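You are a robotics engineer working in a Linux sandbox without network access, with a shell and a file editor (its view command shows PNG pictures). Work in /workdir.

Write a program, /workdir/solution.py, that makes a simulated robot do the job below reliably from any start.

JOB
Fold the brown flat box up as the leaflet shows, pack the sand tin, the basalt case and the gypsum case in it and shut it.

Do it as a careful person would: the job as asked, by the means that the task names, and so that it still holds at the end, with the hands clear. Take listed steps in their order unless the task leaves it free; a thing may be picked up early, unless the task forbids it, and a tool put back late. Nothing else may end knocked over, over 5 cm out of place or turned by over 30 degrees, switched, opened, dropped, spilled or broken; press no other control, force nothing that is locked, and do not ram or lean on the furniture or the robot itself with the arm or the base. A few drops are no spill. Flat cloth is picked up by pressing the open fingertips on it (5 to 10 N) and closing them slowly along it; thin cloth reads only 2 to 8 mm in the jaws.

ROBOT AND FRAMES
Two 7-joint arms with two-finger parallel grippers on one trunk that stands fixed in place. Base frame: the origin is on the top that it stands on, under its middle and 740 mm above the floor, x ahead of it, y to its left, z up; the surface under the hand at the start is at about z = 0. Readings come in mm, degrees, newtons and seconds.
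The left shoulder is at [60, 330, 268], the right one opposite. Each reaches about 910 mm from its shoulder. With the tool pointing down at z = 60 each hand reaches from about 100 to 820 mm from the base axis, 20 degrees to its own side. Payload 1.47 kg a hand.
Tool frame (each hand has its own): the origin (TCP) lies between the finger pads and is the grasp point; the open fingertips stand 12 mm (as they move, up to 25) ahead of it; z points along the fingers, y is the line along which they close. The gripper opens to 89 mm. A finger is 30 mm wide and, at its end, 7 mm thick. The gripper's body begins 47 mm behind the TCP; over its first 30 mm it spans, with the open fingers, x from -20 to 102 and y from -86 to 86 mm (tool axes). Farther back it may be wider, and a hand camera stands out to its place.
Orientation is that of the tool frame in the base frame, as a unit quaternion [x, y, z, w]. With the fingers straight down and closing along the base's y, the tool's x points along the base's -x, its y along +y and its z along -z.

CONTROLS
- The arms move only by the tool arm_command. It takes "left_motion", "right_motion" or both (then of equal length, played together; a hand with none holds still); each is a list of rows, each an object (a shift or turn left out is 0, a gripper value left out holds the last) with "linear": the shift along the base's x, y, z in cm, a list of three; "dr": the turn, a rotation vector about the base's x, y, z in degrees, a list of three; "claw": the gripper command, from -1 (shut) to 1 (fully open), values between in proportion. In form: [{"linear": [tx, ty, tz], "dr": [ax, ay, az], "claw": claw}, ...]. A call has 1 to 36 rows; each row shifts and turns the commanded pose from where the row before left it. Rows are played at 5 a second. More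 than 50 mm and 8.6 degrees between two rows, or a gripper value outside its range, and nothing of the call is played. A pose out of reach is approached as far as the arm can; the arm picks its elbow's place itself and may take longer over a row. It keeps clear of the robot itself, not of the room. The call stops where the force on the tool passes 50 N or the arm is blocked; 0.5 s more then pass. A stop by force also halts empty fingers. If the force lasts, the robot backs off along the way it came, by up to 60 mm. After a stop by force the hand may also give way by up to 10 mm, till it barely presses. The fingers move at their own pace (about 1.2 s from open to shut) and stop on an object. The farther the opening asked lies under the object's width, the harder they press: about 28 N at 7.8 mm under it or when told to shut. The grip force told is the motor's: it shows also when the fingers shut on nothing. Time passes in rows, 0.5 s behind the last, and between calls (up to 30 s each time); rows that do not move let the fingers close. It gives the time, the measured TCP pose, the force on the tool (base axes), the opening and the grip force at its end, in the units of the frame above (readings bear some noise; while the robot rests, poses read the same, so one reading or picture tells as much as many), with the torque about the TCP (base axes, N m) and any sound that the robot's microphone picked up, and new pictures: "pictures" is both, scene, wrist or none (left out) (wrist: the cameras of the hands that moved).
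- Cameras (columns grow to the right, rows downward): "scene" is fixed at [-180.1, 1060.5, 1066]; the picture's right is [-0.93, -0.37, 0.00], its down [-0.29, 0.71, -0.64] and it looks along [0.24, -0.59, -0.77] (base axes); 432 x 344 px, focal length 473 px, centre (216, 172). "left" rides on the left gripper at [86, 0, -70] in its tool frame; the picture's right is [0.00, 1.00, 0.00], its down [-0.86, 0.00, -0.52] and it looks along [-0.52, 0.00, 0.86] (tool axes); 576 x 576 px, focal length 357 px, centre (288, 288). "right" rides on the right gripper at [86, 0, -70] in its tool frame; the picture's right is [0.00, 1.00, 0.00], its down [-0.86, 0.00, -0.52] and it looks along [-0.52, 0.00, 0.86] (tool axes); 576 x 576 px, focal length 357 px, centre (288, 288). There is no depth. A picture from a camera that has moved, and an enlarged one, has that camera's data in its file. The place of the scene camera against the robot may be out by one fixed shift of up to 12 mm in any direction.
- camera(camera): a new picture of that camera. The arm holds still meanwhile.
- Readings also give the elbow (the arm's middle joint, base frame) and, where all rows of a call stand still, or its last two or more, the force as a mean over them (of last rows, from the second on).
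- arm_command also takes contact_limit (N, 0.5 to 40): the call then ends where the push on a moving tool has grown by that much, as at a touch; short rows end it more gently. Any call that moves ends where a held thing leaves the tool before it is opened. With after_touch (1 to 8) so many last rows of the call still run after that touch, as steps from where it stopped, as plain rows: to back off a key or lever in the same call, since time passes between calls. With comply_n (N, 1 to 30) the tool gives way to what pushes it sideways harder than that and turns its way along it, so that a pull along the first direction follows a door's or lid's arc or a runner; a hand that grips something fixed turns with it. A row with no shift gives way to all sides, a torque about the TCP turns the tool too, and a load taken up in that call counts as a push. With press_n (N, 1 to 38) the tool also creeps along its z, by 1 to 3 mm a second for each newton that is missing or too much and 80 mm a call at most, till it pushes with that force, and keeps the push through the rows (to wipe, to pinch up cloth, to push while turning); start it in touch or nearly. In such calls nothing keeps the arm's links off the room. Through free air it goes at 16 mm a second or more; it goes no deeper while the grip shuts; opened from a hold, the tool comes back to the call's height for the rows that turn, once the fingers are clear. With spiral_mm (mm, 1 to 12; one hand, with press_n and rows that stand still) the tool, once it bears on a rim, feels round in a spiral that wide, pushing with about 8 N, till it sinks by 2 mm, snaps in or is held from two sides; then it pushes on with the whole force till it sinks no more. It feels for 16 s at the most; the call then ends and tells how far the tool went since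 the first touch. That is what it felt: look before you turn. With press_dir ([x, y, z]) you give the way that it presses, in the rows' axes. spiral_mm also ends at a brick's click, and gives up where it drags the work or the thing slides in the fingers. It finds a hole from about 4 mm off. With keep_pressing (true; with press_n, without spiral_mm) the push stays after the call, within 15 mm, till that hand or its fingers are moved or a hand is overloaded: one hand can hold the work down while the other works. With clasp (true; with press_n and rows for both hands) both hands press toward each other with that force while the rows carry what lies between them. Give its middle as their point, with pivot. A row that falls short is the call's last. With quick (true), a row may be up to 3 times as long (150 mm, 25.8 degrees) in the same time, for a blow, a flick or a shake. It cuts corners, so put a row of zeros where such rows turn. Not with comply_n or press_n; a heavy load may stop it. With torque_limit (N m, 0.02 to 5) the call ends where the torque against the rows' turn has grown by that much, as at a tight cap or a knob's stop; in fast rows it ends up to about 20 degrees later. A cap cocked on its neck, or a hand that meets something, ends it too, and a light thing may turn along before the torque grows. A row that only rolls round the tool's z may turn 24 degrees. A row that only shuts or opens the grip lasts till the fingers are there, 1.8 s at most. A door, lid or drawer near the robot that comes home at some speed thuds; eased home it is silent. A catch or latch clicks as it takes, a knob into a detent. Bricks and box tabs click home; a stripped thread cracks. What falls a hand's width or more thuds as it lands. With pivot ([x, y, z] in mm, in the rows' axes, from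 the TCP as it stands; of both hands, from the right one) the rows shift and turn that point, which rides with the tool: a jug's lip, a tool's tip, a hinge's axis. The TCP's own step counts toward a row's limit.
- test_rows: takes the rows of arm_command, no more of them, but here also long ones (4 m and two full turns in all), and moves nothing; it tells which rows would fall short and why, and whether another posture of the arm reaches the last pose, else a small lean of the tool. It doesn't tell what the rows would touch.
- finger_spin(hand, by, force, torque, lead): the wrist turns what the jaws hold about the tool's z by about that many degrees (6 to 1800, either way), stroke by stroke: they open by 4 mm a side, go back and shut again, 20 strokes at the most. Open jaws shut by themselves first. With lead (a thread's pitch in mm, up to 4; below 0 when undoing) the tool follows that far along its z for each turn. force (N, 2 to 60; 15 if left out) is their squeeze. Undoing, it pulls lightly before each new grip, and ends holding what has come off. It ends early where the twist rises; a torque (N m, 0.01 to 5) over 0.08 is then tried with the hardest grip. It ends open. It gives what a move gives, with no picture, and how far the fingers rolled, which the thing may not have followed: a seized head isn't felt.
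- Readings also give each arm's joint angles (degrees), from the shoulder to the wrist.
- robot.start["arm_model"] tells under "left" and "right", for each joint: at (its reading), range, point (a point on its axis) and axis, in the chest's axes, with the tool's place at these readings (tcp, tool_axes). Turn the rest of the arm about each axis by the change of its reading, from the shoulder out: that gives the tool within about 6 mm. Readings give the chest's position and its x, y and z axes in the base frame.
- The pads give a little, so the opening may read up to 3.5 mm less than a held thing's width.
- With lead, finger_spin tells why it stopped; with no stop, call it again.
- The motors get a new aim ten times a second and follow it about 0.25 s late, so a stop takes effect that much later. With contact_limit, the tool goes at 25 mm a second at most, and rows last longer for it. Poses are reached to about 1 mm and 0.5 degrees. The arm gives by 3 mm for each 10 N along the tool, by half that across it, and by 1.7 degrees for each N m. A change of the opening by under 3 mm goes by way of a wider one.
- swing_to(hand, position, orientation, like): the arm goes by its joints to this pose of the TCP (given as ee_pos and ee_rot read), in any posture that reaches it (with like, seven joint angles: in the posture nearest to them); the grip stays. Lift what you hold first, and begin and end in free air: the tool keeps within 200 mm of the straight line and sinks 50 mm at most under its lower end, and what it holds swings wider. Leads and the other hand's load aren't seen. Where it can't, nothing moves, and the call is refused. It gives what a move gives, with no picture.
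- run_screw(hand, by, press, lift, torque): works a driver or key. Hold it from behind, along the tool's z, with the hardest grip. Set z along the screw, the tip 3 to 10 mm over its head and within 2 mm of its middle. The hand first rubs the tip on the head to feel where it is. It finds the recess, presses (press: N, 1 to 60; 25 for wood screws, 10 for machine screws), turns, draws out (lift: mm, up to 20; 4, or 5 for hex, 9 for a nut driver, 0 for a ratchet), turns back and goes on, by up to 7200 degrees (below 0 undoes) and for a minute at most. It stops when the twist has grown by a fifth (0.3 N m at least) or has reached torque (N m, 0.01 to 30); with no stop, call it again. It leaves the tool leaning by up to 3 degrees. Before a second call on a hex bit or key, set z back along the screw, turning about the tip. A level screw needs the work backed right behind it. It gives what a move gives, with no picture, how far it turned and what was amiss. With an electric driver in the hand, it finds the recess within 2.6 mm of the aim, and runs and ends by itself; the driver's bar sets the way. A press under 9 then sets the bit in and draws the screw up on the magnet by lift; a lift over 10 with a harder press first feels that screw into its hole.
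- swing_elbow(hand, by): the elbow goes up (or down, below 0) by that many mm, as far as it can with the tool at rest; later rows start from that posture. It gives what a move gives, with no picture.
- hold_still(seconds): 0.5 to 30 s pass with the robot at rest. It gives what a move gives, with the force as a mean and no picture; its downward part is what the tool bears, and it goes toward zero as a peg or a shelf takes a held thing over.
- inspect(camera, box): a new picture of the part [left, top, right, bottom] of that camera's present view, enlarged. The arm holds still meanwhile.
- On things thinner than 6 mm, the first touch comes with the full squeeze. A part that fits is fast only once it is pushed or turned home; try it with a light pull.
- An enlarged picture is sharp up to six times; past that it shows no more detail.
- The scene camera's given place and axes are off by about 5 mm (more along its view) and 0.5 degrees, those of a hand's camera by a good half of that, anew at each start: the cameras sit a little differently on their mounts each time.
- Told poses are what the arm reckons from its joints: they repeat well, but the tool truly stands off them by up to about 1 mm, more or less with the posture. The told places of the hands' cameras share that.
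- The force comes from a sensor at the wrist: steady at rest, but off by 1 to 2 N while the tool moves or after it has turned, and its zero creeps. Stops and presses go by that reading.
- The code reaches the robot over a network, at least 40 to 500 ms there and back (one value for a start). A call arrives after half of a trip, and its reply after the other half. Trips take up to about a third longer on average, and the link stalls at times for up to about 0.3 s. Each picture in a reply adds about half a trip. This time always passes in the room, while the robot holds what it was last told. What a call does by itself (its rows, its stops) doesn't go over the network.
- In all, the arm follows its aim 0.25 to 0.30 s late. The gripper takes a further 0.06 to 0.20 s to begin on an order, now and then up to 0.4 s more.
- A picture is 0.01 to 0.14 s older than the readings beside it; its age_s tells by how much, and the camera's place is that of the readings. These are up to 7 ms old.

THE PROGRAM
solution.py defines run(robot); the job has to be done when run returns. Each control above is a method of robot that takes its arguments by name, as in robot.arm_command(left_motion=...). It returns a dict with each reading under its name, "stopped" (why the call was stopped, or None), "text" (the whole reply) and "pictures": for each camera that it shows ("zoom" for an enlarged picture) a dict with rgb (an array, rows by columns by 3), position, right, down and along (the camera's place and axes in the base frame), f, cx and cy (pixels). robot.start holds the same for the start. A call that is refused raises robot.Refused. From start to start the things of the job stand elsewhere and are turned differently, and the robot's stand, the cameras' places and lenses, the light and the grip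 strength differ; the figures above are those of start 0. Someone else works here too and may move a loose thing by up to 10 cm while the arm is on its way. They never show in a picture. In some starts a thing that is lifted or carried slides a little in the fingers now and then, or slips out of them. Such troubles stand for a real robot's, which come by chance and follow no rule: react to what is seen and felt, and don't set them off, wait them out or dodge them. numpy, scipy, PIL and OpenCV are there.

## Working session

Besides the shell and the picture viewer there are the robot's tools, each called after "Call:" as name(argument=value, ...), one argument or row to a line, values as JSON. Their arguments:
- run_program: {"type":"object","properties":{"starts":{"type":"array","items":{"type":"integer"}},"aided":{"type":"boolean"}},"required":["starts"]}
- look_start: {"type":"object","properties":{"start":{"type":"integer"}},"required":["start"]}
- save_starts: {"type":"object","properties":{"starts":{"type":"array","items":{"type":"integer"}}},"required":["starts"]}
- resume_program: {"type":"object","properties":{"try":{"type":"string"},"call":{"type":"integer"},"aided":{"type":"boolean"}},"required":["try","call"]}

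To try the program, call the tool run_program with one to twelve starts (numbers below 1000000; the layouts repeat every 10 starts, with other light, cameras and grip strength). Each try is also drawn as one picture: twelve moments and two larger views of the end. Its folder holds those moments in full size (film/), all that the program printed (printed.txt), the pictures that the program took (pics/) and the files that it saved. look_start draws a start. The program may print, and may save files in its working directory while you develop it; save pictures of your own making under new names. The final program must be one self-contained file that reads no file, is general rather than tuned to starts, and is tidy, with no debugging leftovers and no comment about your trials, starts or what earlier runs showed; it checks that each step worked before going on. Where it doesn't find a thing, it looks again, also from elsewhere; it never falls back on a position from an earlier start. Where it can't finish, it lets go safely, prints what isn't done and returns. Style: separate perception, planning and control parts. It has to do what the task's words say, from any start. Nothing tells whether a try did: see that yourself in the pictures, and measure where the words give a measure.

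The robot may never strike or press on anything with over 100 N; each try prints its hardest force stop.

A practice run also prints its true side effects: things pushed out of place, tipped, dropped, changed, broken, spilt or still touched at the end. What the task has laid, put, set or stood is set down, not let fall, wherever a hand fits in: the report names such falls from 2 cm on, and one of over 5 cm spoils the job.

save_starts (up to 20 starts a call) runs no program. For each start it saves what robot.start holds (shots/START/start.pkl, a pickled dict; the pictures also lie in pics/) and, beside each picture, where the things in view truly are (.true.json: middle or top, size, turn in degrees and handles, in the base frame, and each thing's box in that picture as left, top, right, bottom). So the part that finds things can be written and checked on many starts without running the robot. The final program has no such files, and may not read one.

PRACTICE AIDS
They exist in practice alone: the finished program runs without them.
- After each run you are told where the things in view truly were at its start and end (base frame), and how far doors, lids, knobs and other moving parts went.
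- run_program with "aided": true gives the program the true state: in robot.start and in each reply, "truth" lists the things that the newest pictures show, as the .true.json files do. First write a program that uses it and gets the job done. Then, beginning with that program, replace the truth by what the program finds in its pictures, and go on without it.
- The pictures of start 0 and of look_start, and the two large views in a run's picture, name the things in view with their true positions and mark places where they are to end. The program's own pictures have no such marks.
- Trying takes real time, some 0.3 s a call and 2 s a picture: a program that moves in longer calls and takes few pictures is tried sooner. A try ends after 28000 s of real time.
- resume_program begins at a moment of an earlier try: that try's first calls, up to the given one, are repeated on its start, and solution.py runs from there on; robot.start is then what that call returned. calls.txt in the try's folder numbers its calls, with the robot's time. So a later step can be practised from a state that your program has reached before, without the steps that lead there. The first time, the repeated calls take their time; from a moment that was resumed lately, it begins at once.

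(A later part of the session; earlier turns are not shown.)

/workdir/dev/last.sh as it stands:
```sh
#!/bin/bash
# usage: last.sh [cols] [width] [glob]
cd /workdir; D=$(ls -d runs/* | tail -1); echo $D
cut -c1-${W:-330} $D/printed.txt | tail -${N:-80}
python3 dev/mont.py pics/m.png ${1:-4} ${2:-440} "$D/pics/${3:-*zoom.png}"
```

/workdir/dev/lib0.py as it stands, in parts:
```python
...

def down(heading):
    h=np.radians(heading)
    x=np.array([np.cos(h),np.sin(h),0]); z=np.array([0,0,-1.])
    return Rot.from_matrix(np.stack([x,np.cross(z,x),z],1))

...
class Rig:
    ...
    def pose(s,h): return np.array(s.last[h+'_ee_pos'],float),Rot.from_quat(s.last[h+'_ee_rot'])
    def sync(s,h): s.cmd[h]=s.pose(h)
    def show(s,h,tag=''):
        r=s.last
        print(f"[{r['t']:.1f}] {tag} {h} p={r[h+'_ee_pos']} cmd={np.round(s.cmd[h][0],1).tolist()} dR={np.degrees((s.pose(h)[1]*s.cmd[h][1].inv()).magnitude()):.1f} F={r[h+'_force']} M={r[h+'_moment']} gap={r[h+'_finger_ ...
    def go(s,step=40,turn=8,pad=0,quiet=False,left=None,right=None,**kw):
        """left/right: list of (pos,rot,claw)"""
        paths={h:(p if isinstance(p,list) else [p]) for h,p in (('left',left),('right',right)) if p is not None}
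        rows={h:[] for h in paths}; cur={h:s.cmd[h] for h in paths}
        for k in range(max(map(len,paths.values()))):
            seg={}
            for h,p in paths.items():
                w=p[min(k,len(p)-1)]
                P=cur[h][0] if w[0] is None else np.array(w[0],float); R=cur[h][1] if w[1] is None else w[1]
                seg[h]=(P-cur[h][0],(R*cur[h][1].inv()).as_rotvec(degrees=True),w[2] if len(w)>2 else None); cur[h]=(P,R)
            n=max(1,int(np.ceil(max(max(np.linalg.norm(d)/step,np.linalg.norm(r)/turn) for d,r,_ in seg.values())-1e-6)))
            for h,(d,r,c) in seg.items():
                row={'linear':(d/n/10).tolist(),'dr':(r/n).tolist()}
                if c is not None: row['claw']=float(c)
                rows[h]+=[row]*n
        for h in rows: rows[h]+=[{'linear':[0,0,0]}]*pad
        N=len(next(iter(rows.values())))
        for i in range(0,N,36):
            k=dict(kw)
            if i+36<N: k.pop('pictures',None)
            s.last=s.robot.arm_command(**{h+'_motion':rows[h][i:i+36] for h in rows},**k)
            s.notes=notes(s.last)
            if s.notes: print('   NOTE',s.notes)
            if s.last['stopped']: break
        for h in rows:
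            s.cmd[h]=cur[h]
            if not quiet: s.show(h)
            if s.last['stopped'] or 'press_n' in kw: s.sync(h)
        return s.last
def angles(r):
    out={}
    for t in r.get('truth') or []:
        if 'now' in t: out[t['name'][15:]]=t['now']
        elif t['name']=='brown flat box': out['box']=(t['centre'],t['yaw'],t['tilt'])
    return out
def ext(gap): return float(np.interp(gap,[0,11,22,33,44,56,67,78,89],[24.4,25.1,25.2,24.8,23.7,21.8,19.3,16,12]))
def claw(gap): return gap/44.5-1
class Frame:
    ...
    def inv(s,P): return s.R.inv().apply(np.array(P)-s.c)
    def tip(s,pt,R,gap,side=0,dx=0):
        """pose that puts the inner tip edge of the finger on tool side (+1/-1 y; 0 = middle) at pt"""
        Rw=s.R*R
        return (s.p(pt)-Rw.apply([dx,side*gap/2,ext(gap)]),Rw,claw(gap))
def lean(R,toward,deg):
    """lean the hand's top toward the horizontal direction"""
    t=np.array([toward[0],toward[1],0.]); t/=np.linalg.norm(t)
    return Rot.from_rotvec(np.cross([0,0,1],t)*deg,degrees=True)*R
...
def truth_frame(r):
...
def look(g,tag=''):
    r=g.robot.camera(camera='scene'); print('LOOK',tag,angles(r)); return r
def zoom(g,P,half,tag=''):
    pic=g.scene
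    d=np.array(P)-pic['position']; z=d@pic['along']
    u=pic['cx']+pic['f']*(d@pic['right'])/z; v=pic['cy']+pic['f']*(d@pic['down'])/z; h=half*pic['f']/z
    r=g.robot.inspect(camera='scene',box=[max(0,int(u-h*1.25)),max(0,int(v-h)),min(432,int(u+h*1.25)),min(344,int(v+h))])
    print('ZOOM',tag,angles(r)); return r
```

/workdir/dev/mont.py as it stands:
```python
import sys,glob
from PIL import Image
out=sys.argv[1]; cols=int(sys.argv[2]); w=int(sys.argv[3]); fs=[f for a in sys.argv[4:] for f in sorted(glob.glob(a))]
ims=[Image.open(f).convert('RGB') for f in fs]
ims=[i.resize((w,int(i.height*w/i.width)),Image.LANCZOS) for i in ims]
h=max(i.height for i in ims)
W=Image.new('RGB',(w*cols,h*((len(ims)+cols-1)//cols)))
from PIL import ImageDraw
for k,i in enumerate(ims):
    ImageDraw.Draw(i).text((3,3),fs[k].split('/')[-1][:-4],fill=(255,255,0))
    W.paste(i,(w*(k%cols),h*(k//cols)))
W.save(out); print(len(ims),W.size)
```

View /workdir/pics/m.png

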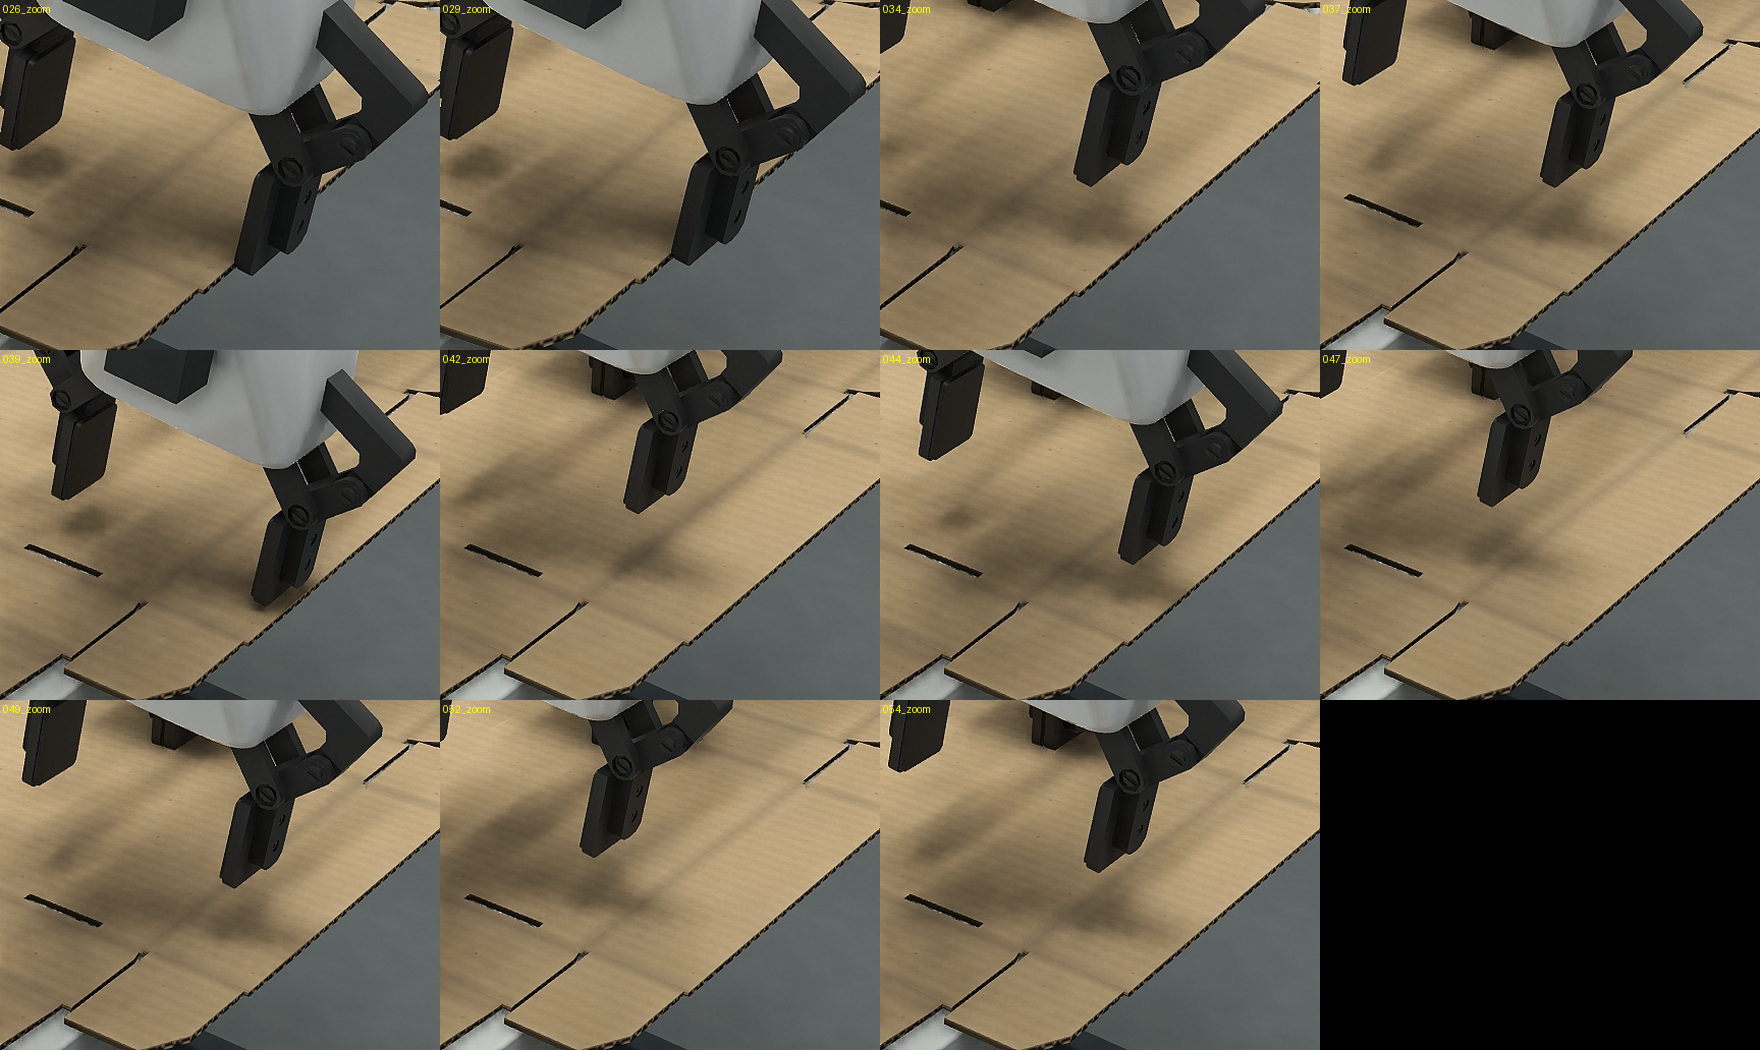

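```bash
cd /workdir && python3 - <<'E'
s=open('dev/lib0.py').read()
s=s.replace("def down(heading):","""_log=open('log.txt','a')
def print(*a):
    _log.write(' '.join(map(str,a))+'\\n'); _log.flush()
def down(heading):""",1)
s=s.replace("""        print(f"[{r['t']:.1f}] {tag} {h} p=""","""        if getattr(s,'brief',1):
            print(f"[{r['t']:.0f}] {tag} {h[0]} p={r[h+'_ee_pos']} e={np.round(r[h+'_ee_pos']-s.cmd[h][0],1).tolist()} F={r[h+'_force']} g={r[h+'_finger_gap']}".replace(', ',',')); return
        print(f"[{r['t']:.1f}] {tag} {h} p=""")
s=s.replace("""        if 'now' in t: out[t['name'][15:]]=t['now']""","""        if 'now' in t:
            if abs(t['now'])>0.5: out[''.join(w[0] for w in t['name'][15:].split()).upper()]=t['now']""")
s=s.replace("    return out\n","    return ' '.join(f'{k}={v}' for k,v in sorted(out.items())).replace('.0,',',').replace(', ',',')\n",1)
s=s.replace("quiet=False,left","quiet=False,tag='',left").replace("s.show(h)\n","s.show(h,tag)\n")
open('dev/lib0.py','w').write(s)
E
sed -i 's#printed.txt#log.txt#' dev/last.sh
cat > dev/e4.py <<'E'
def run(robot):
    g=Rig(robot); r=look(g); g.scene=r['pictures']['scene']
    B=truth_frame(r); print(B.c,B.yaw)
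    def arc(s,rad,a): # point on outer face of the side at angle a
        a=np.radians(a); return [s*(91.5+rad*np.cos(a)+1.5*np.sin(a)),-40,1.5+rad*np.sin(a)-1.5*np.cos(a)]
    # probe finger shape on the card
    for tw,deg in [((1,0),0),((1,0),3),((1,0),15),((1,0),30),((1,0),45),((0,-1),10),((0,-1),25),((0,-1),45)]:
        R=lean(down(90),tw,deg)
        dx=-15 if tw[1] else 0
        g.go(right=B.tip([50,-70,16],R,89,1,dx),quiet=True)
        g.go(right=B.tip([50,-70,-5],R,89,1,dx),step=1,contact_limit=3,quiet=True)
        p,Q=g.pose('right'); n=Q.inv().apply([0,0,-1])
        print(tw,deg,'n',np.round(n,4),'support',round(p[2]-3,2),'rel',round(p[2]-3-n@[dx,44.4,12],2),g.last['right_force'])
        g.go(right=B.tip([50,-70,16],R,89,1,dx),quiet=True)
    R=lean(down(90),(1,0),35)
    g.go(right=[B.tip([150,-40,12],R,89,1),B.tip([150,-40,-25],R,89,1)])
    R=lean(down(90),(1,0),60)
    g.go(right=B.tip([150,-40,-25],R,89,1))
    g.go(right=B.tip([130,-40,-12],R,89,1),pad=2)
    for a in (3,6,10,15,22,30,40):
        e=np.array(arc(1,48,a))+np.array([-8.66,0,-5])
        g.go(right=B.tip(e,R,89,1),step=3,pad=3,tag=a); look(g)
        if a in (15,30,40):
            g.go(right=B.tip([130,-40,-12],R,89,1),pad=2,step=8); look(g)
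    R=lean(down(90),(1,0),25)
    for a in (60,90,110,130):
        g.go(right=B.tip(arc(1,35,a),R,89,1),step=5,pad=3,tag=a)
        zoom(g,B.p(100,-60,20),70)
        g.go(right=B.tip(arc(1,38,a-55),R,89,1),step=5,pad=3)
        zoom(g,B.p(100,-60,20),70)
    robot.hold_still(seconds=15); look(g)
E
cat dev/lib0.py dev/e4.py > solution.py
```

```text
(no output)
```

Call:
resume_program(
  try="008_start51",
  call=9,
  aided=true,
)

```text
start 51: the program ran to its end; ended at 139 s after 66 calls; force stops 0; side effects: post box is still touched; post box right side is still touched; picture: runs/010_start51/film.png
truly, at the start (base frame, mm): brown flat box middle [97.0, 167.0, 2.0], turned 4.0 degrees; sand tin middle [22.0, -116.0, 10.0], turned -17.0 degrees; brown flat box inside top [97.0, 169.0, 3.0], turned 4.0 degrees; basalt case middle [232.0, -152.0, 10.0], turned 60.0 degrees; gypsum case middle [121.0, -150.0, 10.0], turned 87.0 degrees; brown flat box right side middle [213.0, 176.0, 2.0], turned to 0.0 degrees (shut 90.0, open 0.0); brown flat box right back ear middle [204.0, 295.0, 2.0], turned to 0.0 degrees (shut 90.0, open 0.0); brown flat box right front ear middle [221.0, 53.0, 2.0], turned to -0.0 degrees (shut 90.0, open 0.0); brown flat box right lid wing middle [185.0, 414.0, 2.0], turned to 0.0 degrees (shut 90.0, open 0.0); brown flat box back wall middle [88.0, 288.0, 2.0], turned to -0.0 degrees (shut 90.0, open 0.0); brown flat box inner wall middle [110.0, -7.0, 2.0], turned to 0.0 degrees (shut 90.0, open 0.0); brown flat box front wall middle [106.0, 47.0, 2.0], turned to -0.0 degrees (shut 90.0, open 0.0); brown flat box wall top middle [108.0, 19.0, 2.0], turned to -0.0 degrees (shut 90.0, open 0.0)
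truly, at the end (base frame, mm): brown flat box middle [206.0, 135.0, 1.0], turned -1.0 degrees; sand tin middle [22.0, -116.0, 10.0], turned -17.0 degrees; brown flat box inside top [206.0, 136.0, 3.0], turned -1.0 degrees; basalt case middle [232.0, -152.0, 10.0], turned 60.0 degrees; gypsum case middle [121.0, -150.0, 10.0], turned 87.0 degrees; brown flat box back wall middle [207.0, 255.0, 2.0], turned to 0.2 degrees (shut 90.0, open 0.0); brown flat box right side middle [307.0, 134.0, 24.0], turned to 66.6 degrees (shut 90.0, open 0.0); brown flat box right front ear middle [305.0, 11.0, 24.0], turned to 0.0 degrees (shut 90.0, open 0.0); brown flat box right back ear middle [308.0, 254.0, 24.0], turned to 1.2 degrees (shut 90.0, open 0.0); brown flat box left back ear middle [92.0, 256.0, 2.0], turned to 1.4 degrees (shut 90.0, open 0.0); brown flat box front wall middle [204.0, 14.0, 2.0], turned to 0.1 degrees (shut 90.0, open 0.0); brown flat box left side middle [90.0, 136.0, 2.0], turned to 0.1 degrees (shut 90.0, open 0.0); brown flat box wall top middle [204.0, -13.0, 2.0], turned to -0.0 degrees (shut 90.0, open 0.0); brown flat box lid middle [208.0, 371.0, 2.0], turned to -0.2 degrees (shut 90.0, open 0.0); brown flat box inner wall middle [203.0, -40.0, 2.0], turned to -0.0 degrees (shut 90.0, open 0.0); brown flat box right lid wing middle [314.0, 373.0, 2.0], turned to 0.0 degrees (shut 90.0, open 0.0)
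truly, parts that move: brown flat box right side turns from 90 (shut) to 0 (open) degrees: 0 at the start, 0 to 100 on the way, 66.6 at the end; brown flat box right back ear turns from 90 (shut) to 0 (open) degrees: 0 at the start, 0 to 1.4 on the way, 1.2 at the end; brown flat box right front ear turns from 90 (shut) to 0 (open) degrees: -0 at the start, -0 to -0 on the way, 0 at the end; brown flat box right lid wing turns from 90 (shut) to 0 (open) degrees: 0 at the start, 0 to 0 on the way, 0 at the end; brown flat box back wall turns from 90 (shut) to 0 (open) degrees: -0 at the start, -0 to 2.6 on the way, 0.2 at the end; brown flat box inner wall turns from 90 (shut) to 0 (open) degrees: 0 at the start, 0 to 0 on the way, -0 at the end; brown flat box front wall turns from 90 (shut) to 0 (open) degrees: -0 at the start, -0 to 0.1 on the way, 0.1 at the end; brown flat box wall top turns from 90 (shut) to 0 (open) degrees: -0 at the start, -0 to -0 on the way, -0 at the end
```

```bash
W=190 /workdir/dev/last.sh
```

```text
runs/010_start51
LOOK  RBE=1.4 box=([209,137,2.0],2,0)
[209. 137.   0.] 1.7746864013243737
   NOTE ["stopped in row 1 (right hand): the force on the tool changed by as much as was asked (hand on the other arm); the commanded pose now lies on the row's line, as far along as the too
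(1, 0) 0 n [0.0014 0.0269 0.9996] support 24.7 rel 11.51 [0.6, 0.6, -1.4]
   NOTE ["stopped in row 9 (right hand): the force on the tool changed by as much as was asked (hand on the other arm); the commanded pose now lies on the row's line, as far along as the too
(1, 0) 3 n [-0.0065  0.0537  0.9985] support 22.7 rel 8.34 [0.6, 0.0, 0.3]
   NOTE ["stopped in row 14 (right hand): the force on the tool changed by as much as was asked; the commanded pose now lies on the row's line, as far along as the tool got"]
(1, 0) 15 n [0.0056 0.2486 0.9686] support 24.2 rel 1.54 [-0.6, 0.1, 1.0]
   NOTE ["stopped in row 13 (right hand): the force on the tool changed by as much as was asked; the commanded pose now lies on the row's line, as far along as the tool got"]
(1, 0) 30 n [-0.0023  0.5026  0.8645] support 35.7 rel 3.01 [-0.5, -0.4, 1.8]
   NOTE ["stopped in row 10 (right hand): the force on the tool changed by as much as was asked; the commanded pose now lies on the row's line, as far along as the tool got"]
(1, 0) 45 n [-0.004   0.7062  0.708 ] support 44.6 rel 4.75 [0.1, -0.3, 0.7]
   NOTE ["stopped in row 4 (right hand): the force on the tool changed by as much as was asked (hand on the other arm); the commanded pose now lies on the row's line, as far along as the too
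(0, -1) 10 n [-0.1868  0.0396  0.9816] support 27.8 rel 11.46 [3.4, 0.5, -1.2]
   NOTE ["stopped in row 10 (right hand): the force on the tool changed by as much as was asked (hand on the other arm); the commanded pose now lies on the row's line, as far along as the to
(0, -1) 25 n [-0.4221 -0.0144  0.9064] support 23.0 rel 6.43 [0.2, -0.4, 0.0]
   NOTE ["stopped in row 15 (right hand): the force on the tool changed by as much as was asked; the commanded pose now lies on the row's line, as far along as the tool got"]
(0, -1) 45 n [-0.7067 -0.0022  0.7075] support 18.7 rel -0.29 [-0.1, 0.3, 0.6]
[68]  r p=[331.3,100.5,9.9] e=[0.7,-0.2,-0.5] F=[-0.4,0.8,-1.2] g=88.7
[70]  r p=[348.4,100.6,19.0] e=[0.1,-0.7,-0.5] F=[-0.8,0.4,-0.7] g=88.7
[71]  r p=[328.7,100.1,32.6] e=[0.4,-0.6,0.1] F=[-1.0,0.6,-0.8] g=88.7
[73] 3 r p=[328.8,100.1,41.9] e=[-0.4,-0.6,-0.2] F=[-0.2,0.8,-2.7] g=88.7
LOOK  RBE=1.3 RS=3.5 box=([211,135,2.0],2,0)
[75] 6 r p=[328.7,100.1,43.6] e=[-0.4,-0.6,-1.0] F=[-0.4,1.2,-3.0] g=88.7
LOOK  RBE=1.3 RS=5.4 box=([211,135,2.0],2,0)
[77] 10 r p=[328.4,100.1,46.8] e=[-0.3,-0.6,-1.1] F=[-0.7,1.1,-3.5] g=88.7
LOOK  RBE=1.3 RS=8.3 box=([211,135,2.0],2,0)
[79] 15 r p=[328.0,100.3,51.5] e=[0.1,-0.4,-0.5] F=[-0.7,2.0,-5.2] g=88.7
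LOOK  BW=0.9 LBE=0.9 RBE=1.3 RS=12.5 box=([211,135,3.0],2,1)
[81]  r p=[327.9,99.9,32.2] e=[-0.4,-0.8,-0.3] F=[-0.9,0.8,-0.8] g=88.7
LOOK  LBE=0.9 RBE=1.3 RS=1.4 box=([211,135,2.0],2,0)
[85] 22 r p=[326.2,100.0,56.4] e=[-0.0,-0.6,-1.2] F=[-1.2,2.1,-6.3] g=88.7
LOOK  BW=1.3 LBE=1.2 RBE=1.3 RS=18.0 box=([211,135,3.0],2,1)
[87] 30 r p=[323.8,100.1,62.7] e=[0.3,-0.4,-1.0] F=[0.7,1.7,-6.1] g=88.7
LOOK  BW=1.3 LBE=1.3 RBE=1.3 RS=26.3 box=([211,135,3.0],2,1)
[89]  r p=[328.6,99.9,32.2] e=[0.3,-0.8,-0.3] F=[-0.6,0.5,-0.8] g=88.7
LOOK  LBE=1.3 RBE=1.3 RS=10.2 box=([211,135,1.0],2,0)
[94] 40 r p=[318.3,100.0,68.4] e=[-0.6,-0.4,-2.3] F=[-0.2,-0.1,-8.2] g=88.7
LOOK  BW=2.6 LBE=2.4 RBE=1.3 RS=33.6 box=([210,135,6.0],1,3)
[96]  r p=[328.5,100.1,32.0] e=[0.2,-0.6,-0.5] F=[-0.9,0.6,-0.7] g=88.7
LOOK  LBE=1.5 RBE=1.3 RS=14.4 box=([211,135,1.0],2,0)
[100] 60 r p=[286.1,97.9,58.7] e=[0.9,-1.4,-2.0] F=[1.9,0.9,-5.2] g=88.7
ZOOM  BW=0.9 LBE=1.4 RBE=1.3 RS=59.2 box=([210,135,3.0],1,1)
[103]  r p=[304.3,100.0,33.3] e=[-0.1,0.1,0.3] F=[-0.4,0.8,-0.8] g=88.7
ZOOM  LBE=1.4 RBE=1.2 RS=28.8 box=([210,135,1.0],1,0)
[106] 90 r p=[271.2,97.7,63.6] e=[3.2,-1.1,-2.6] F=[4.6,1.0,-5.3] g=88.7
ZOOM  BW=0.9 LBE=1.4 RBE=1.2 RS=82.5 box=([209,134,3.0],1,1)
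[110]  r p=[298.8,99.9,51.1] e=[0.4,0.1,-0.6] F=[-0.1,0.4,-0.9] g=88.7
ZOOM  LBE=1.4 RBE=1.2 RS=41.8 box=([209,134,1.0],1,0)
[113] 110 r p=[262.5,98.0,62.3] e=[6.6,-0.4,-2.3] F=[8.7,1.8,-5.8] g=88.7
ZOOM  LBE=1.4 RBE=1.2 RS=93.4 box=([207,134,2.0],0,0)
[116]  r p=[290.4,99.7,61.1] e=[0.9,0.2,-0.3] F=[0.1,1.1,-1.3] g=88.7
ZOOM  LBE=1.4 RBE=1.2 RS=52.8 box=([207,134,1.0],0,0)
[119] 130 r p=[257.2,98.6,61.1] e=[12.1,0.5,2.1] F=[14.9,1.7,1.0] g=88.7
ZOOM  LBE=1.4 RBE=1.2 RS=100.0 box=([206,134,1.0],-1,0)
[122]  r p=[278.9,98.5,66.3] e=[1.2,-0.6,-1.2] F=[0.6,0.7,-1.8] g=88.7
ZOOM  LBE=1.4 RBE=1.2 RS=66.5 box=([205,134,1.0],-1,0)
LOOK  LBE=1.4 RBE=1.2 RS=66.6 box=([206,135,1.0],-1,0)
8 (1760, 700)
```

View /workdir/pics/m.png

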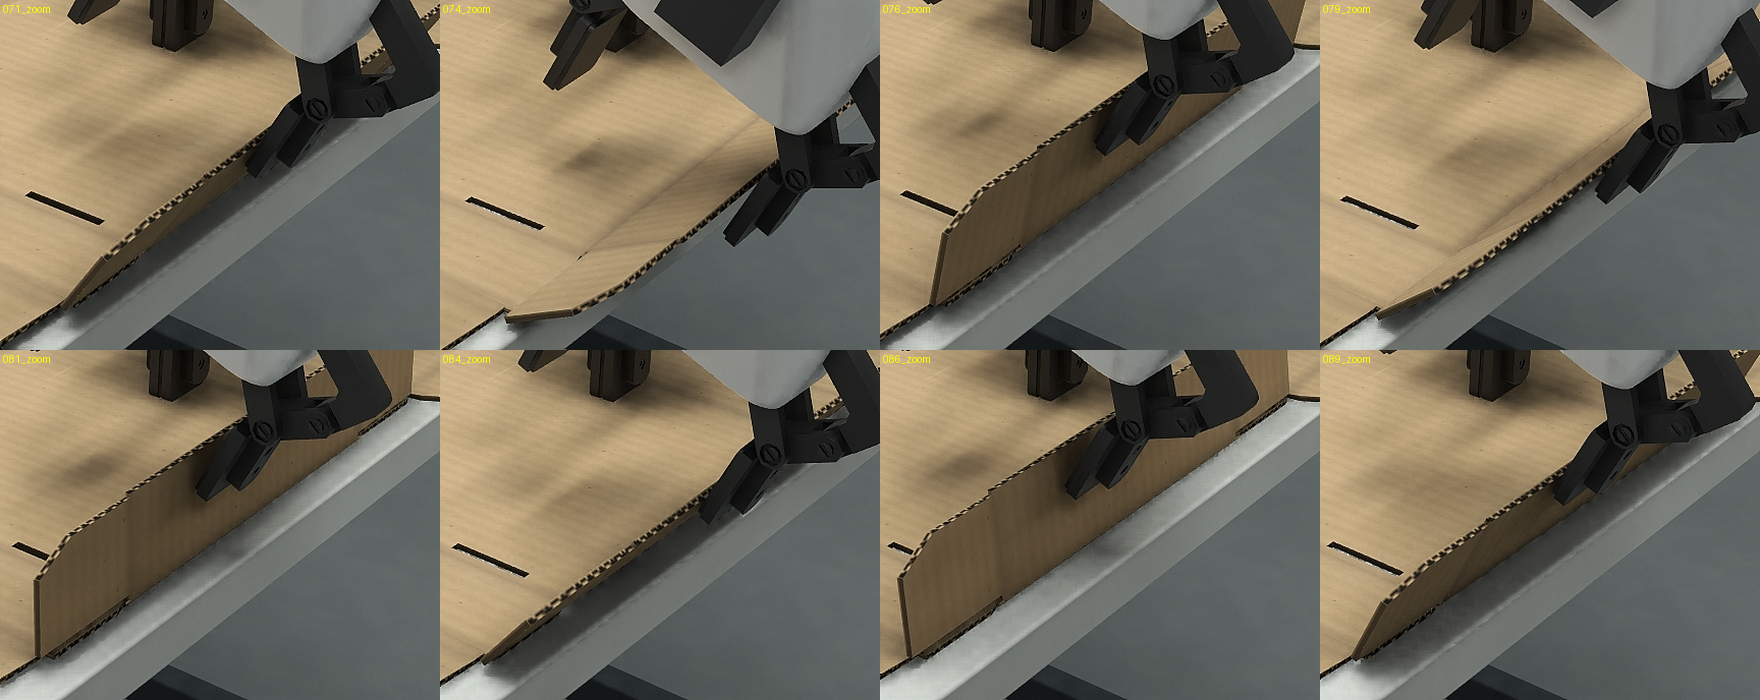

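```bash
cd /workdir && cat > dev/e4.py <<'E'
def run(robot):
    g=Rig(robot); r=look(g); g.scene=r['pictures']['scene']
    B=truth_frame(r); print(B.c,B.yaw)
    def arc(s,rad,a): # point on outer face of the side at angle a
        a=np.radians(a); return [s*(91.5+rad*np.cos(a)+1.5*np.sin(a)),-70,1.5+rad*np.sin(a)-1.5*np.cos(a)]
    g.go(left=B.tip([0,80,30],down(-90),0)); g.sync('left')
    g.go(left=B.tip([30,80,30],down(90),0),right=B.tip([140,-70,100],down(-90+0.01),89,-1))
    g.go(left=B.tip([30,80,6],down(90),0))
    r=g.go(left=(None,None),press_n=30,pad=8,keep_pressing=True)
    D=down(-90)
    R=lean(D,(1,0),45)
    g.go(right=[B.tip([150,-70,12],R,89,-1),B.tip([150,-70,-20],R,89,-1),B.tip([130,-70,-15],R,89,-1)])
    g.go(right=[B.tip(np.array(arc(1,48,a))+np.array([-7,0,-7]),R,89,-1) for a in (0,15,30,45)],step=5,pad=3)
    R=lean(D,(1,0),10)
    for a,t in ((60,0),(90,0),(90,20),(110,0),(130,0),(150,0),(170,0)):
        g.go(right=[B.tip(arc(1,36,b),R,89,-1) for b in range(60,a+1,10)],step=5,pad=3,tag=a)
        zoom(g,B.p(100,-60,20),70)
        if t: g.last=robot.hold_still(seconds=t); g.show('right','held'); look(g)
        g.sync('right')
        g.go(right=[B.tip(arc(1,36,b),R,89,-1) for b in range(a-10,59,-20)]+[B.tip([140,-70,25],R,89,-1)],step=10,pad=3)
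        look(g,'free')
    robot.hold_still(seconds=25); zoom(g,B.p(100,-60,20),70)
E
cat dev/lib0.py dev/e4.py > solution.py
```

```text
(no output)
```

Call:
resume_program(
  try="008_start51",
  call=9,
  aided=true,
)

```text
start 51: the program ran to its end; ended at 149 s after 39 calls; force stops 0; side effects: none; picture: runs/011_start51/film.png
truly, at the start (base frame, mm): brown flat box middle [97.0, 167.0, 2.0], turned 4.0 degrees; sand tin middle [22.0, -116.0, 10.0], turned -17.0 degrees; brown flat box inside top [97.0, 169.0, 3.0], turned 4.0 degrees; basalt case middle [232.0, -152.0, 10.0], turned 60.0 degrees; gypsum case middle [121.0, -150.0, 10.0], turned 87.0 degrees; brown flat box right side middle [213.0, 176.0, 2.0], turned to 0.0 degrees (shut 90.0, open 0.0); brown flat box right back ear middle [204.0, 295.0, 2.0], turned to 0.0 degrees (shut 90.0, open 0.0); brown flat box right front ear middle [221.0, 53.0, 2.0], turned to -0.0 degrees (shut 90.0, open 0.0); brown flat box right lid wing middle [185.0, 414.0, 2.0], turned to 0.0 degrees (shut 90.0, open 0.0); brown flat box back wall middle [88.0, 288.0, 2.0], turned to -0.0 degrees (shut 90.0, open 0.0); brown flat box inner wall middle [110.0, -7.0, 2.0], turned to 0.0 degrees (shut 90.0, open 0.0); brown flat box front wall middle [106.0, 47.0, 2.0], turned to -0.0 degrees (shut 90.0, open 0.0); brown flat box wall top middle [108.0, 19.0, 2.0], turned to -0.0 degrees (shut 90.0, open 0.0)
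truly, at the end (base frame, mm): brown flat box middle [209.0, 137.0, 2.0], turned 2.0 degrees; brown flat box inside top [209.0, 139.0, 3.0], turned 2.0 degrees; gypsum case middle [121.0, -150.0, 10.0], turned 87.0 degrees; brown flat box back wall middle [206.0, 258.0, 2.0], turned to 0.1 degrees (shut 90.0, open 0.0); brown flat box right front ear middle [328.0, 18.0, 2.0], turned to 0.0 degrees (shut 90.0, open 0.0); brown flat box right side middle [325.0, 140.0, 2.0], turned to 0.1 degrees (shut 90.0, open 0.0); brown flat box right back ear middle [321.0, 261.0, 2.0], turned to 1.4 degrees (shut 90.0, open 0.0); brown flat box front wall middle [212.0, 16.0, 2.0], turned to 0.1 degrees (shut 90.0, open 0.0); brown flat box wall top middle [213.0, -11.0, 2.0], turned to -0.0 degrees (shut 90.0, open 0.0); brown flat box inner wall middle [214.0, -38.0, 2.0], turned to -0.0 degrees (shut 90.0, open 0.0); brown flat box left back ear middle [90.0, 254.0, 2.0], turned to 0.3 degrees (shut 90.0, open 0.0); brown flat box left side middle [93.0, 134.0, 2.0], turned to 0.1 degrees (shut 90.0, open 0.0); brown flat box lid middle [203.0, 373.0, 2.0], turned to -0.1 degrees (shut 90.0, open 0.0); brown flat box right lid wing middle [308.0, 380.0, 2.0], turned to 0.0 degrees (shut 90.0, open 0.0); brown flat box left lid wing middle [97.0, 374.0, 2.0], turned to 0.0 degrees (shut 90.0, open 0.0); brown flat box lid flap middle [199.0, 484.0, 2.0], turned to 0.0 degrees (shut 90.0, open 0.0)
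truly, parts that move: brown flat box right side turns from 90 (shut) to 0 (open) degrees: 0 at the start, 0 to 0.1 on the way, 0.1 at the end; brown flat box right back ear turns from 90 (shut) to 0 (open) degrees: 0 at the start, 0 to 1.4 on the way, 1.4 at the end; brown flat box right front ear turns from 90 (shut) to 0 (open) degrees: -0 at the start, -0 to -0 on the way, 0 at the end; brown flat box right lid wing turns from 90 (shut) to 0 (open) degrees: 0 at the start, 0 to 0 on the way, 0 at the end; brown flat box back wall turns from 90 (shut) to 0 (open) degrees: -0 at the start, -0 to 0.1 on the way, 0.1 at the end; brown flat box inner wall turns from 90 (shut) to 0 (open) degrees: 0 at the start, 0 to 0 on the way, -0 at the end; brown flat box front wall turns from 90 (shut) to 0 (open) degrees: -0 at the start, -0 to 0.1 on the way, 0.1 at the end; brown flat box wall top turns from 90 (shut) to 0 (open) degrees: -0 at the start, -0 to -0 on the way, -0 at the end
```

```bash
W=190 /workdir/dev/last.sh
```

```text
runs/011_start51
LOOK  RBE=1.4 box=([209,137,2.0],2,0)
[209. 137.   0.] 1.7746864013243737
[27]  l p=[206.7,217.1,48.0] e=[0.2,0.1,-6.4] F=[-0.8,0.2,0.3] g=0.0
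   NOTE ['left hand out of reach, approached as far as the arm can: row 23 (row 23: joint 2, 7 at its end (1 is at the shoulder); short by 2.0 mm and 6.0 degrees)']
[33]  l p=[235.8,215.8,55.8] e=[-0.7,-2.1,1.4] F=[0.2,0.2,-0.3] g=0.0
[33]  r p=[306.1,71.0,112.7] e=[-0.5,1.0,0.7] F=[0.9,-0.4,0.1] g=88.7
   NOTE ['left hand out of reach, approached as far as the arm can: row 1 (row 1: joint 2, 7 at its end (1 is at the shoulder); short by 13.0 mm and 0.0 degrees)']
[34]  l p=[235.0,213.9,44.7] e=[-1.5,-4.0,14.3] F=[0.2,0.0,0.1] g=0.0
   NOTE ['left hand out of reach, approached as far as the arm can: row 2 (row 2: joint 7 at its end (1 is at the shoulder); short by 0.0 mm and 0.0 degrees)']
[35]  l p=[234.3,212.9,38.1] e=[-2.2,-5.0,7.7] F=[0.2,0.2,0.0] g=0.0
   NOTE ['right hand out of reach, approached as far as the arm can: row 5 (row 5: joint 2, 7 at its end (1 is at the shoulder); short by 7.0 mm and 3.0 degrees)']
[36]  r p=[328.2,69.8,67.8] e=[10.1,-0.5,42.8] F=[0.8,-0.6,0.8] g=88.7
[40]  r p=[317.6,70.3,110.7] e=[10.0,0.3,43.4] F=[1.0,-0.6,0.9] g=88.7
[43] 60 r p=[289.8,69.1,94.7] e=[9.6,-0.1,43.2] F=[1.1,-0.3,0.4] g=88.7
ZOOM  RBE=1.4 box=([209,137,2.0],2,0)
[46]  r p=[309.6,70.1,43.9] e=[0.2,0.0,-0.6] F=[0.9,-0.8,0.7] g=88.7
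LOOK free RBE=1.4 box=([209,137,2.0],2,0)
[50] 90 r p=[262.9,68.7,56.7] e=[0.5,0.1,-0.3] F=[0.8,-0.5,0.6] g=88.7
ZOOM  RBE=1.4 box=([209,137,2.0],2,0)
[53]  r p=[309.2,70.1,44.7] e=[-0.2,0.0,0.2] F=[1.3,-1.1,0.6] g=88.7
LOOK free RBE=1.4 box=([209,137,2.0],2,0)
[57] 90 r p=[262.4,69.4,56.9] e=[-0.0,0.8,-0.1] F=[1.0,-0.6,0.8] g=88.7
ZOOM  RBE=1.4 box=([209,137,2.0],2,0)
[78] held r p=[262.4,69.4,56.9] e=[-0.0,0.8,-0.1] F=[0.9,-0.6,0.5] g=88.7
LOOK  RBE=1.4 box=([209,137,2.0],2,0)
[81]  r p=[309.0,69.2,44.4] e=[-0.4,-0.9,-0.1] F=[0.9,-0.3,0.4] g=88.7
LOOK free RBE=1.4 box=([209,137,2.0],2,0)
[86] 110 r p=[249.6,68.0,55.6] e=[-0.4,-0.2,0.2] F=[1.3,-0.4,0.5] g=88.7
ZOOM  RBE=1.4 box=([209,137,2.0],2,0)
[90]  r p=[309.6,69.9,44.3] e=[0.2,-0.2,-0.2] F=[1.3,-0.5,0.3] g=88.7
LOOK free RBE=1.4 box=([209,137,2.0],2,0)
[96] 130 r p=[238.6,67.8,49.2] e=[-0.3,-0.1,-0.4] F=[0.8,-0.9,0.2] g=88.7
ZOOM  RBE=1.4 box=([209,137,2.0],2,0)
[99]  r p=[309.2,70.2,44.4] e=[-0.2,0.1,-0.1] F=[0.6,-0.4,0.5] g=88.7
LOOK free RBE=1.4 box=([209,137,2.0],2,0)
[106] 150 r p=[230.4,67.3,40.4] e=[-0.1,-0.3,0.1] F=[1.1,-0.4,0.3] g=88.7
ZOOM  RBE=1.4 box=([209,137,2.0],2,0)
[110]  r p=[310.0,70.4,44.3] e=[0.6,0.3,-0.2] F=[0.7,-0.4,0.0] g=88.7
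LOOK free RBE=1.4 box=([209,137,2.0],2,0)
[118] 170 r p=[225.7,68.6,28.6] e=[-0.0,1.1,-0.2] F=[1.1,-0.2,0.1] g=88.7
ZOOM  RBE=1.4 box=([209,137,2.0],2,0)
[122]  r p=[310.1,69.5,45.4] e=[0.7,-0.6,0.9] F=[1.2,-0.2,0.4] g=88.7
LOOK free RBE=1.4 box=([209,137,2.0],2,0)
ZOOM  RBE=1.4 box=([209,137,2.0],2,0)
8 (1760, 700)
```

View /workdir/pics/m.png

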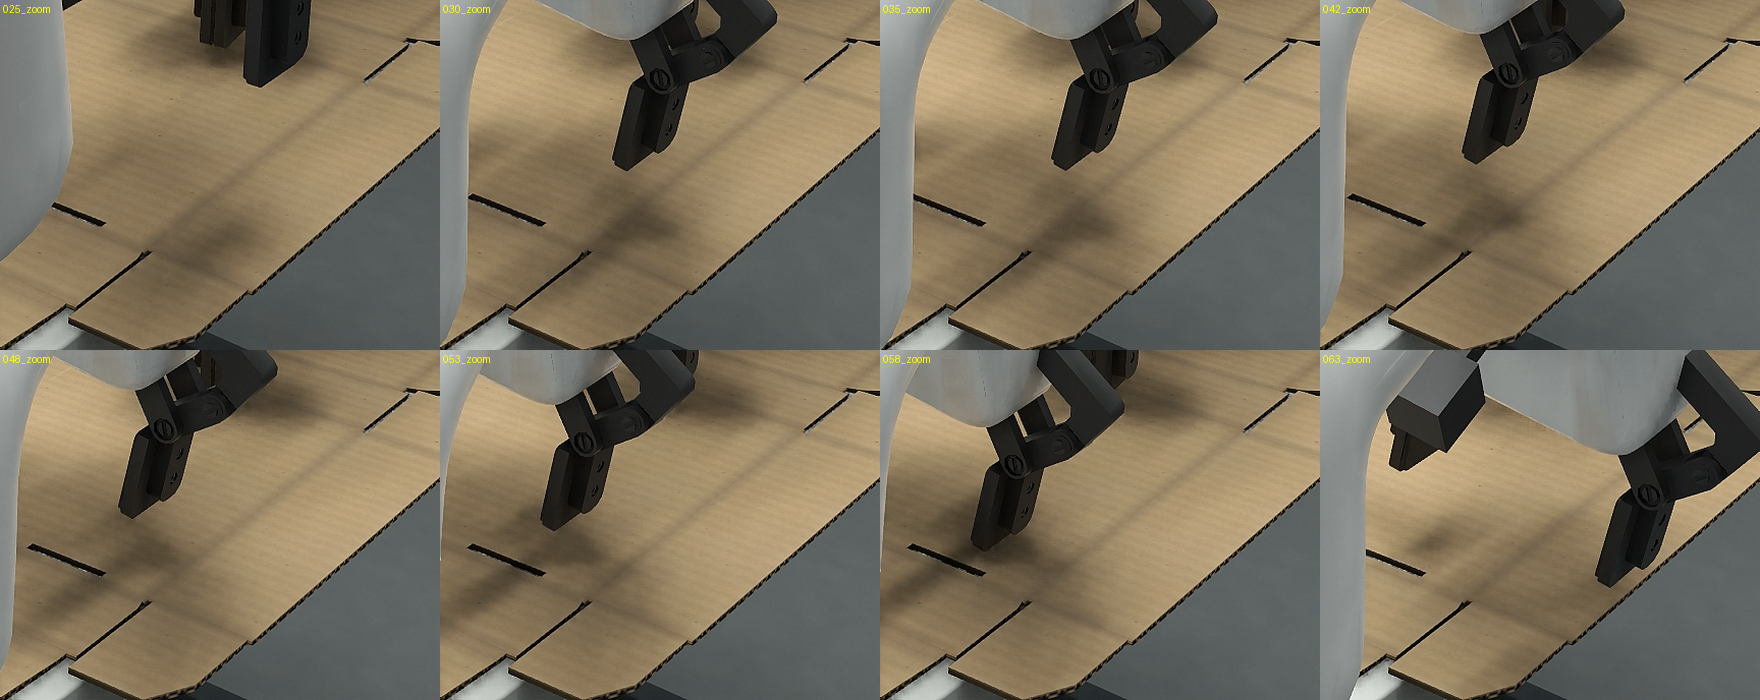

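```bash
cd /workdir && cat >> dev/lib0.py <<'E'
SH={'left':np.array([60,330.]),'right':np.array([60,-330.])}
def wrap(a): return (a+180)%360-180
def split(R):
    """R = tilt * down(heading)"""
    z=R.apply([0,0,1]); ax=np.cross([0,0,-1],z); n=np.linalg.norm(ax)
    tv=ax/n*np.arctan2(n,-z[2]) if n>1e-9 else np.zeros(3)
    x=Rot.from_rotvec(-tv).apply(R.apply([1,0,0]))
    return tv,np.degrees(np.arctan2(x[1],x[0]))
def azim(h,p): return np.degrees(np.arctan2(p[1]-SH[h][1],p[0]-SH[h][0]))
def via(g,h,goal,zsafe=None,start=None):
    p0,R0=start or g.cmd[h]; p1,R1=np.array(goal[0],float),goal[1]; c=goal[2] if len(goal)>2 else None
    t0,h0=split(R0); t1,h1=split(R1)
    a0,a1=azim(h,p0),azim(h,p1)
    h0=a0+wrap(h0-a0); h1=a1+wrap(h1-a1)
    q0=p0.copy(); q1=p1.copy(); out=[]
    if zsafe is not None:
        q0[2]=max(p0[2],zsafe); q1[2]=max(p1[2],zsafe)
    out.append((q0,R0))
    for s in (.25,.5,.75,1):
        out.append((q0+(q1-q0)*s,Rot.from_rotvec(t0+(t1-t0)*s)*down(h0+(h1-h0)*s),c))
    out.append((p1,R1,c))
    return out
def fix(g,h):
    if np.linalg.norm(g.pose(h)[0]-g.cmd[h][0])>2.0: g.sync(h); return True
def travel(g,zsafe=None,**goals):
    g.go(quiet=True,**{h:via(g,h,v,zsafe) for h,v in goals.items()})
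    bad={h:v for h,v in goals.items() if fix(g,h)}
    if bad: g.go(tag='fix',**bad)
def hold(g,h,pose,n=25):
    travel(g,110,**{h:(pose[0]+[0,0,3],pose[1],pose[2])})
    g.go(**{h:(None,None)},press_n=n,pad=8,keep_pressing=True,tag='hold')
def rise(g,h,dz=30):
    g.go(**{h:(g.cmd[h][0]+[0,0,dz],None)},quiet=True); g.sync(h)
def drag(g,h,B,B2,pt,hd,n=20):
    hold(g,h,B.tip([pt[0],pt[1],3],down(hd),89),n)
    g.go(**{h:B2.tip([pt[0],pt[1],3],down(hd),89)},step=8,turn=2,pad=1,press_n=n,tag='drag')
    rise(g,h)
E
cat > dev/e3.py <<'E'
def run(robot):
    g=Rig(robot); g.scene=robot.start['pictures']['scene']
    B=truth_frame(robot.start)
    travel(g,left=([380,330,300],down(0)),right=([300,-20,250],down(90),1))
    B2=Frame([205,100],0)
    for k in range(2):
        drag(g,'right',B,B2,(60,20),0)
        B=truth_frame(look(g))
    def arc(s,rad,a): # point on outer face of the side at angle a
        a=np.radians(a); return [s*(91.5+rad*np.cos(a)+1.5*np.sin(a)),-70,1.5+rad*np.sin(a)-1.5*np.cos(a)]
    D=down(-90)
    travel(g,100,right=B.tip([140,-70,100],D,89,-1))
    hold(g,'left',B.tip([30,80,3],down(90),0),30)
    R=lean(D,(1,0),45)
    g.go(right=[B.tip([150,-70,12],R,89,-1),B.tip([150,-70,-20],R,89,-1),B.tip([130,-70,-15],R,89,-1)])
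    g.go(right=[B.tip(np.array(arc(1,48,a))+np.array([-7,0,-7]),R,89,-1) for a in (0,15,30,45)],step=5,pad=3)
    R=lean(D,(1,0),15)
    for a,t in ((60,0),(90,0),(90,20),(110,0),(130,0),(150,0),(170,0)):
        g.go(right=[B.tip(arc(1,36,b),R,89,-1) for b in range(60,a+1,10)],step=5,pad=3,tag=a)
        zoom(g,B.p(100,-60,20),70)
        if t: g.last=robot.hold_still(seconds=t); g.show('right','held'); look(g)
        g.go(right=[B.tip(arc(1,36,b),R,89,-1) for b in range(a-10,59,-20)]+[B.tip([140,-70,20],R,89,-1)],step=10,pad=3,quiet=True)
        fix(g,'right')
        B=truth_frame(look(g,'free'))
    robot.hold_still(seconds=25); zoom(g,B.p(100,-60,20),70)
E
cat dev/lib0.py dev/e3.py > solution.py
```

```text
(no output)
```

Call:
run_program(
  starts=[51],
  aided=true,
)

```text
start 51: the program ran to its end; ended at 150 s after 48 calls; force stops 1, the hardest at 50 N; side effects: post box is still touched; picture: runs/012_start51/film.png
truly, at the start (base frame, mm): brown flat box middle [97.0, 167.0, 2.0], turned 4.0 degrees; sand tin middle [22.0, -116.0, 10.0], turned -17.0 degrees; brown flat box inside top [97.0, 169.0, 3.0], turned 4.0 degrees; basalt case middle [232.0, -152.0, 10.0], turned 60.0 degrees; gypsum case middle [121.0, -150.0, 10.0], turned 87.0 degrees; brown flat box right side middle [213.0, 176.0, 2.0], turned to 0.0 degrees (shut 90.0, open 0.0); brown flat box right back ear middle [204.0, 295.0, 2.0], turned to 0.0 degrees (shut 90.0, open 0.0); brown flat box right front ear middle [221.0, 53.0, 2.0], turned to -0.0 degrees (shut 90.0, open 0.0); brown flat box right lid wing middle [185.0, 414.0, 2.0], turned to 0.0 degrees (shut 90.0, open 0.0); brown flat box back wall middle [88.0, 288.0, 2.0], turned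 to -0.0 degrees (shut 90.0, open 0.0); brown flat box inner wall middle [110.0, -7.0, 2.0], turned to 0.0 degrees (shut 90.0, open 0.0); brown flat box front wall middle [106.0, 47.0, 2.0], turned to -0.0 degrees (shut 90.0, open 0.0); brown flat box wall top middle [108.0, 19.0, 2.0], turned to -0.0 degrees (shut 90.0, open 0.0)
truly, at the end (base frame, mm): brown flat box middle [200.0, 115.0, 2.0], turned 0.0 degrees; sand tin middle [22.0, -116.0, 10.0], turned -17.0 degrees; basalt case middle [232.0, -152.0, 10.0], turned 60.0 degrees; gypsum case middle [121.0, -150.0, 10.0], turned 87.0 degrees; brown flat box right front ear middle [303.0, -5.0, 25.0], turned to -13.8 degrees (shut 90.0, open 0.0); brown flat box back wall middle [199.0, 236.0, 2.0], turned to 0.4 degrees (shut 90.0, open 0.0); brown flat box right side middle [295.0, 116.0, 25.0], turned to 83.1 degrees (shut 90.0, open 0.0); brown flat box right back ear middle [300.0, 236.0, 24.0], turned to -13.8 degrees (shut 90.0, open 0.0); brown flat box front wall middle [202.0, -6.0, 2.0], turned to 0.0 degrees (shut 90.0, open 0.0); brown flat box wall top middle [202.0, -33.0, 2.0], turned to -0.0 degrees (shut 90.0, open 0.0); brown flat box inner wall middle [202.0, -60.0, 2.0], turned to -0.0 degrees (shut 90.0, open 0.0); brown flat box left back ear middle [84.0, 234.0, 2.0], turned to 0.8 degrees (shut 90.0, open 0.0); brown flat box lid middle [198.0, 351.0, 2.0], turned to -0.4 degrees (shut 90.0, open 0.0); brown flat box left side middle [85.0, 114.0, 2.0], turned to 0.3 degrees (shut 90.0, open 0.0); brown flat box right lid wing middle [304.0, 356.0, 2.0], turned to 0.1 degrees (shut 90.0, open 0.0); brown flat box left front ear middle [86.0, -8.0, 2.0], turned to 0.2 degrees (shut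 90.0, open 0.0)
truly, parts that move: brown flat box right side turns from 90 (shut) to 0 (open) degrees: 0 at the start, 0 to 147.9 on the way, 83.1 at the end; brown flat box right back ear turns from 90 (shut) to 0 (open) degrees: 0 at the start, -30.8 to 0.5 on the way, -13.8 at the end; brown flat box right front ear turns from 90 (shut) to 0 (open) degrees: -0 at the start, -30.9 to 0.5 on the way, -13.8 at the end; brown flat box right lid wing turns from 90 (shut) to 0 (open) degrees: 0 at the start, 0 to 0.2 on the way, 0.1 at the end; brown flat box back wall turns from 90 (shut) to 0 (open) degrees: -0 at the start, -0 to 0.8 on the way, 0.4 at the end; brown flat box inner wall turns from 90 (shut) to 0 (open) degrees: 0 at the start, 0 to 0 on the way, -0 at the end; brown flat box front wall turns from 90 (shut) to 0 (open) degrees: -0 at the start, -0 to 0.5 on the way, 0 at the end; brown flat box wall top turns from 90 (shut) to 0 (open) degrees: -0 at the start, -0 to -0 on the way, -0 at the end
```

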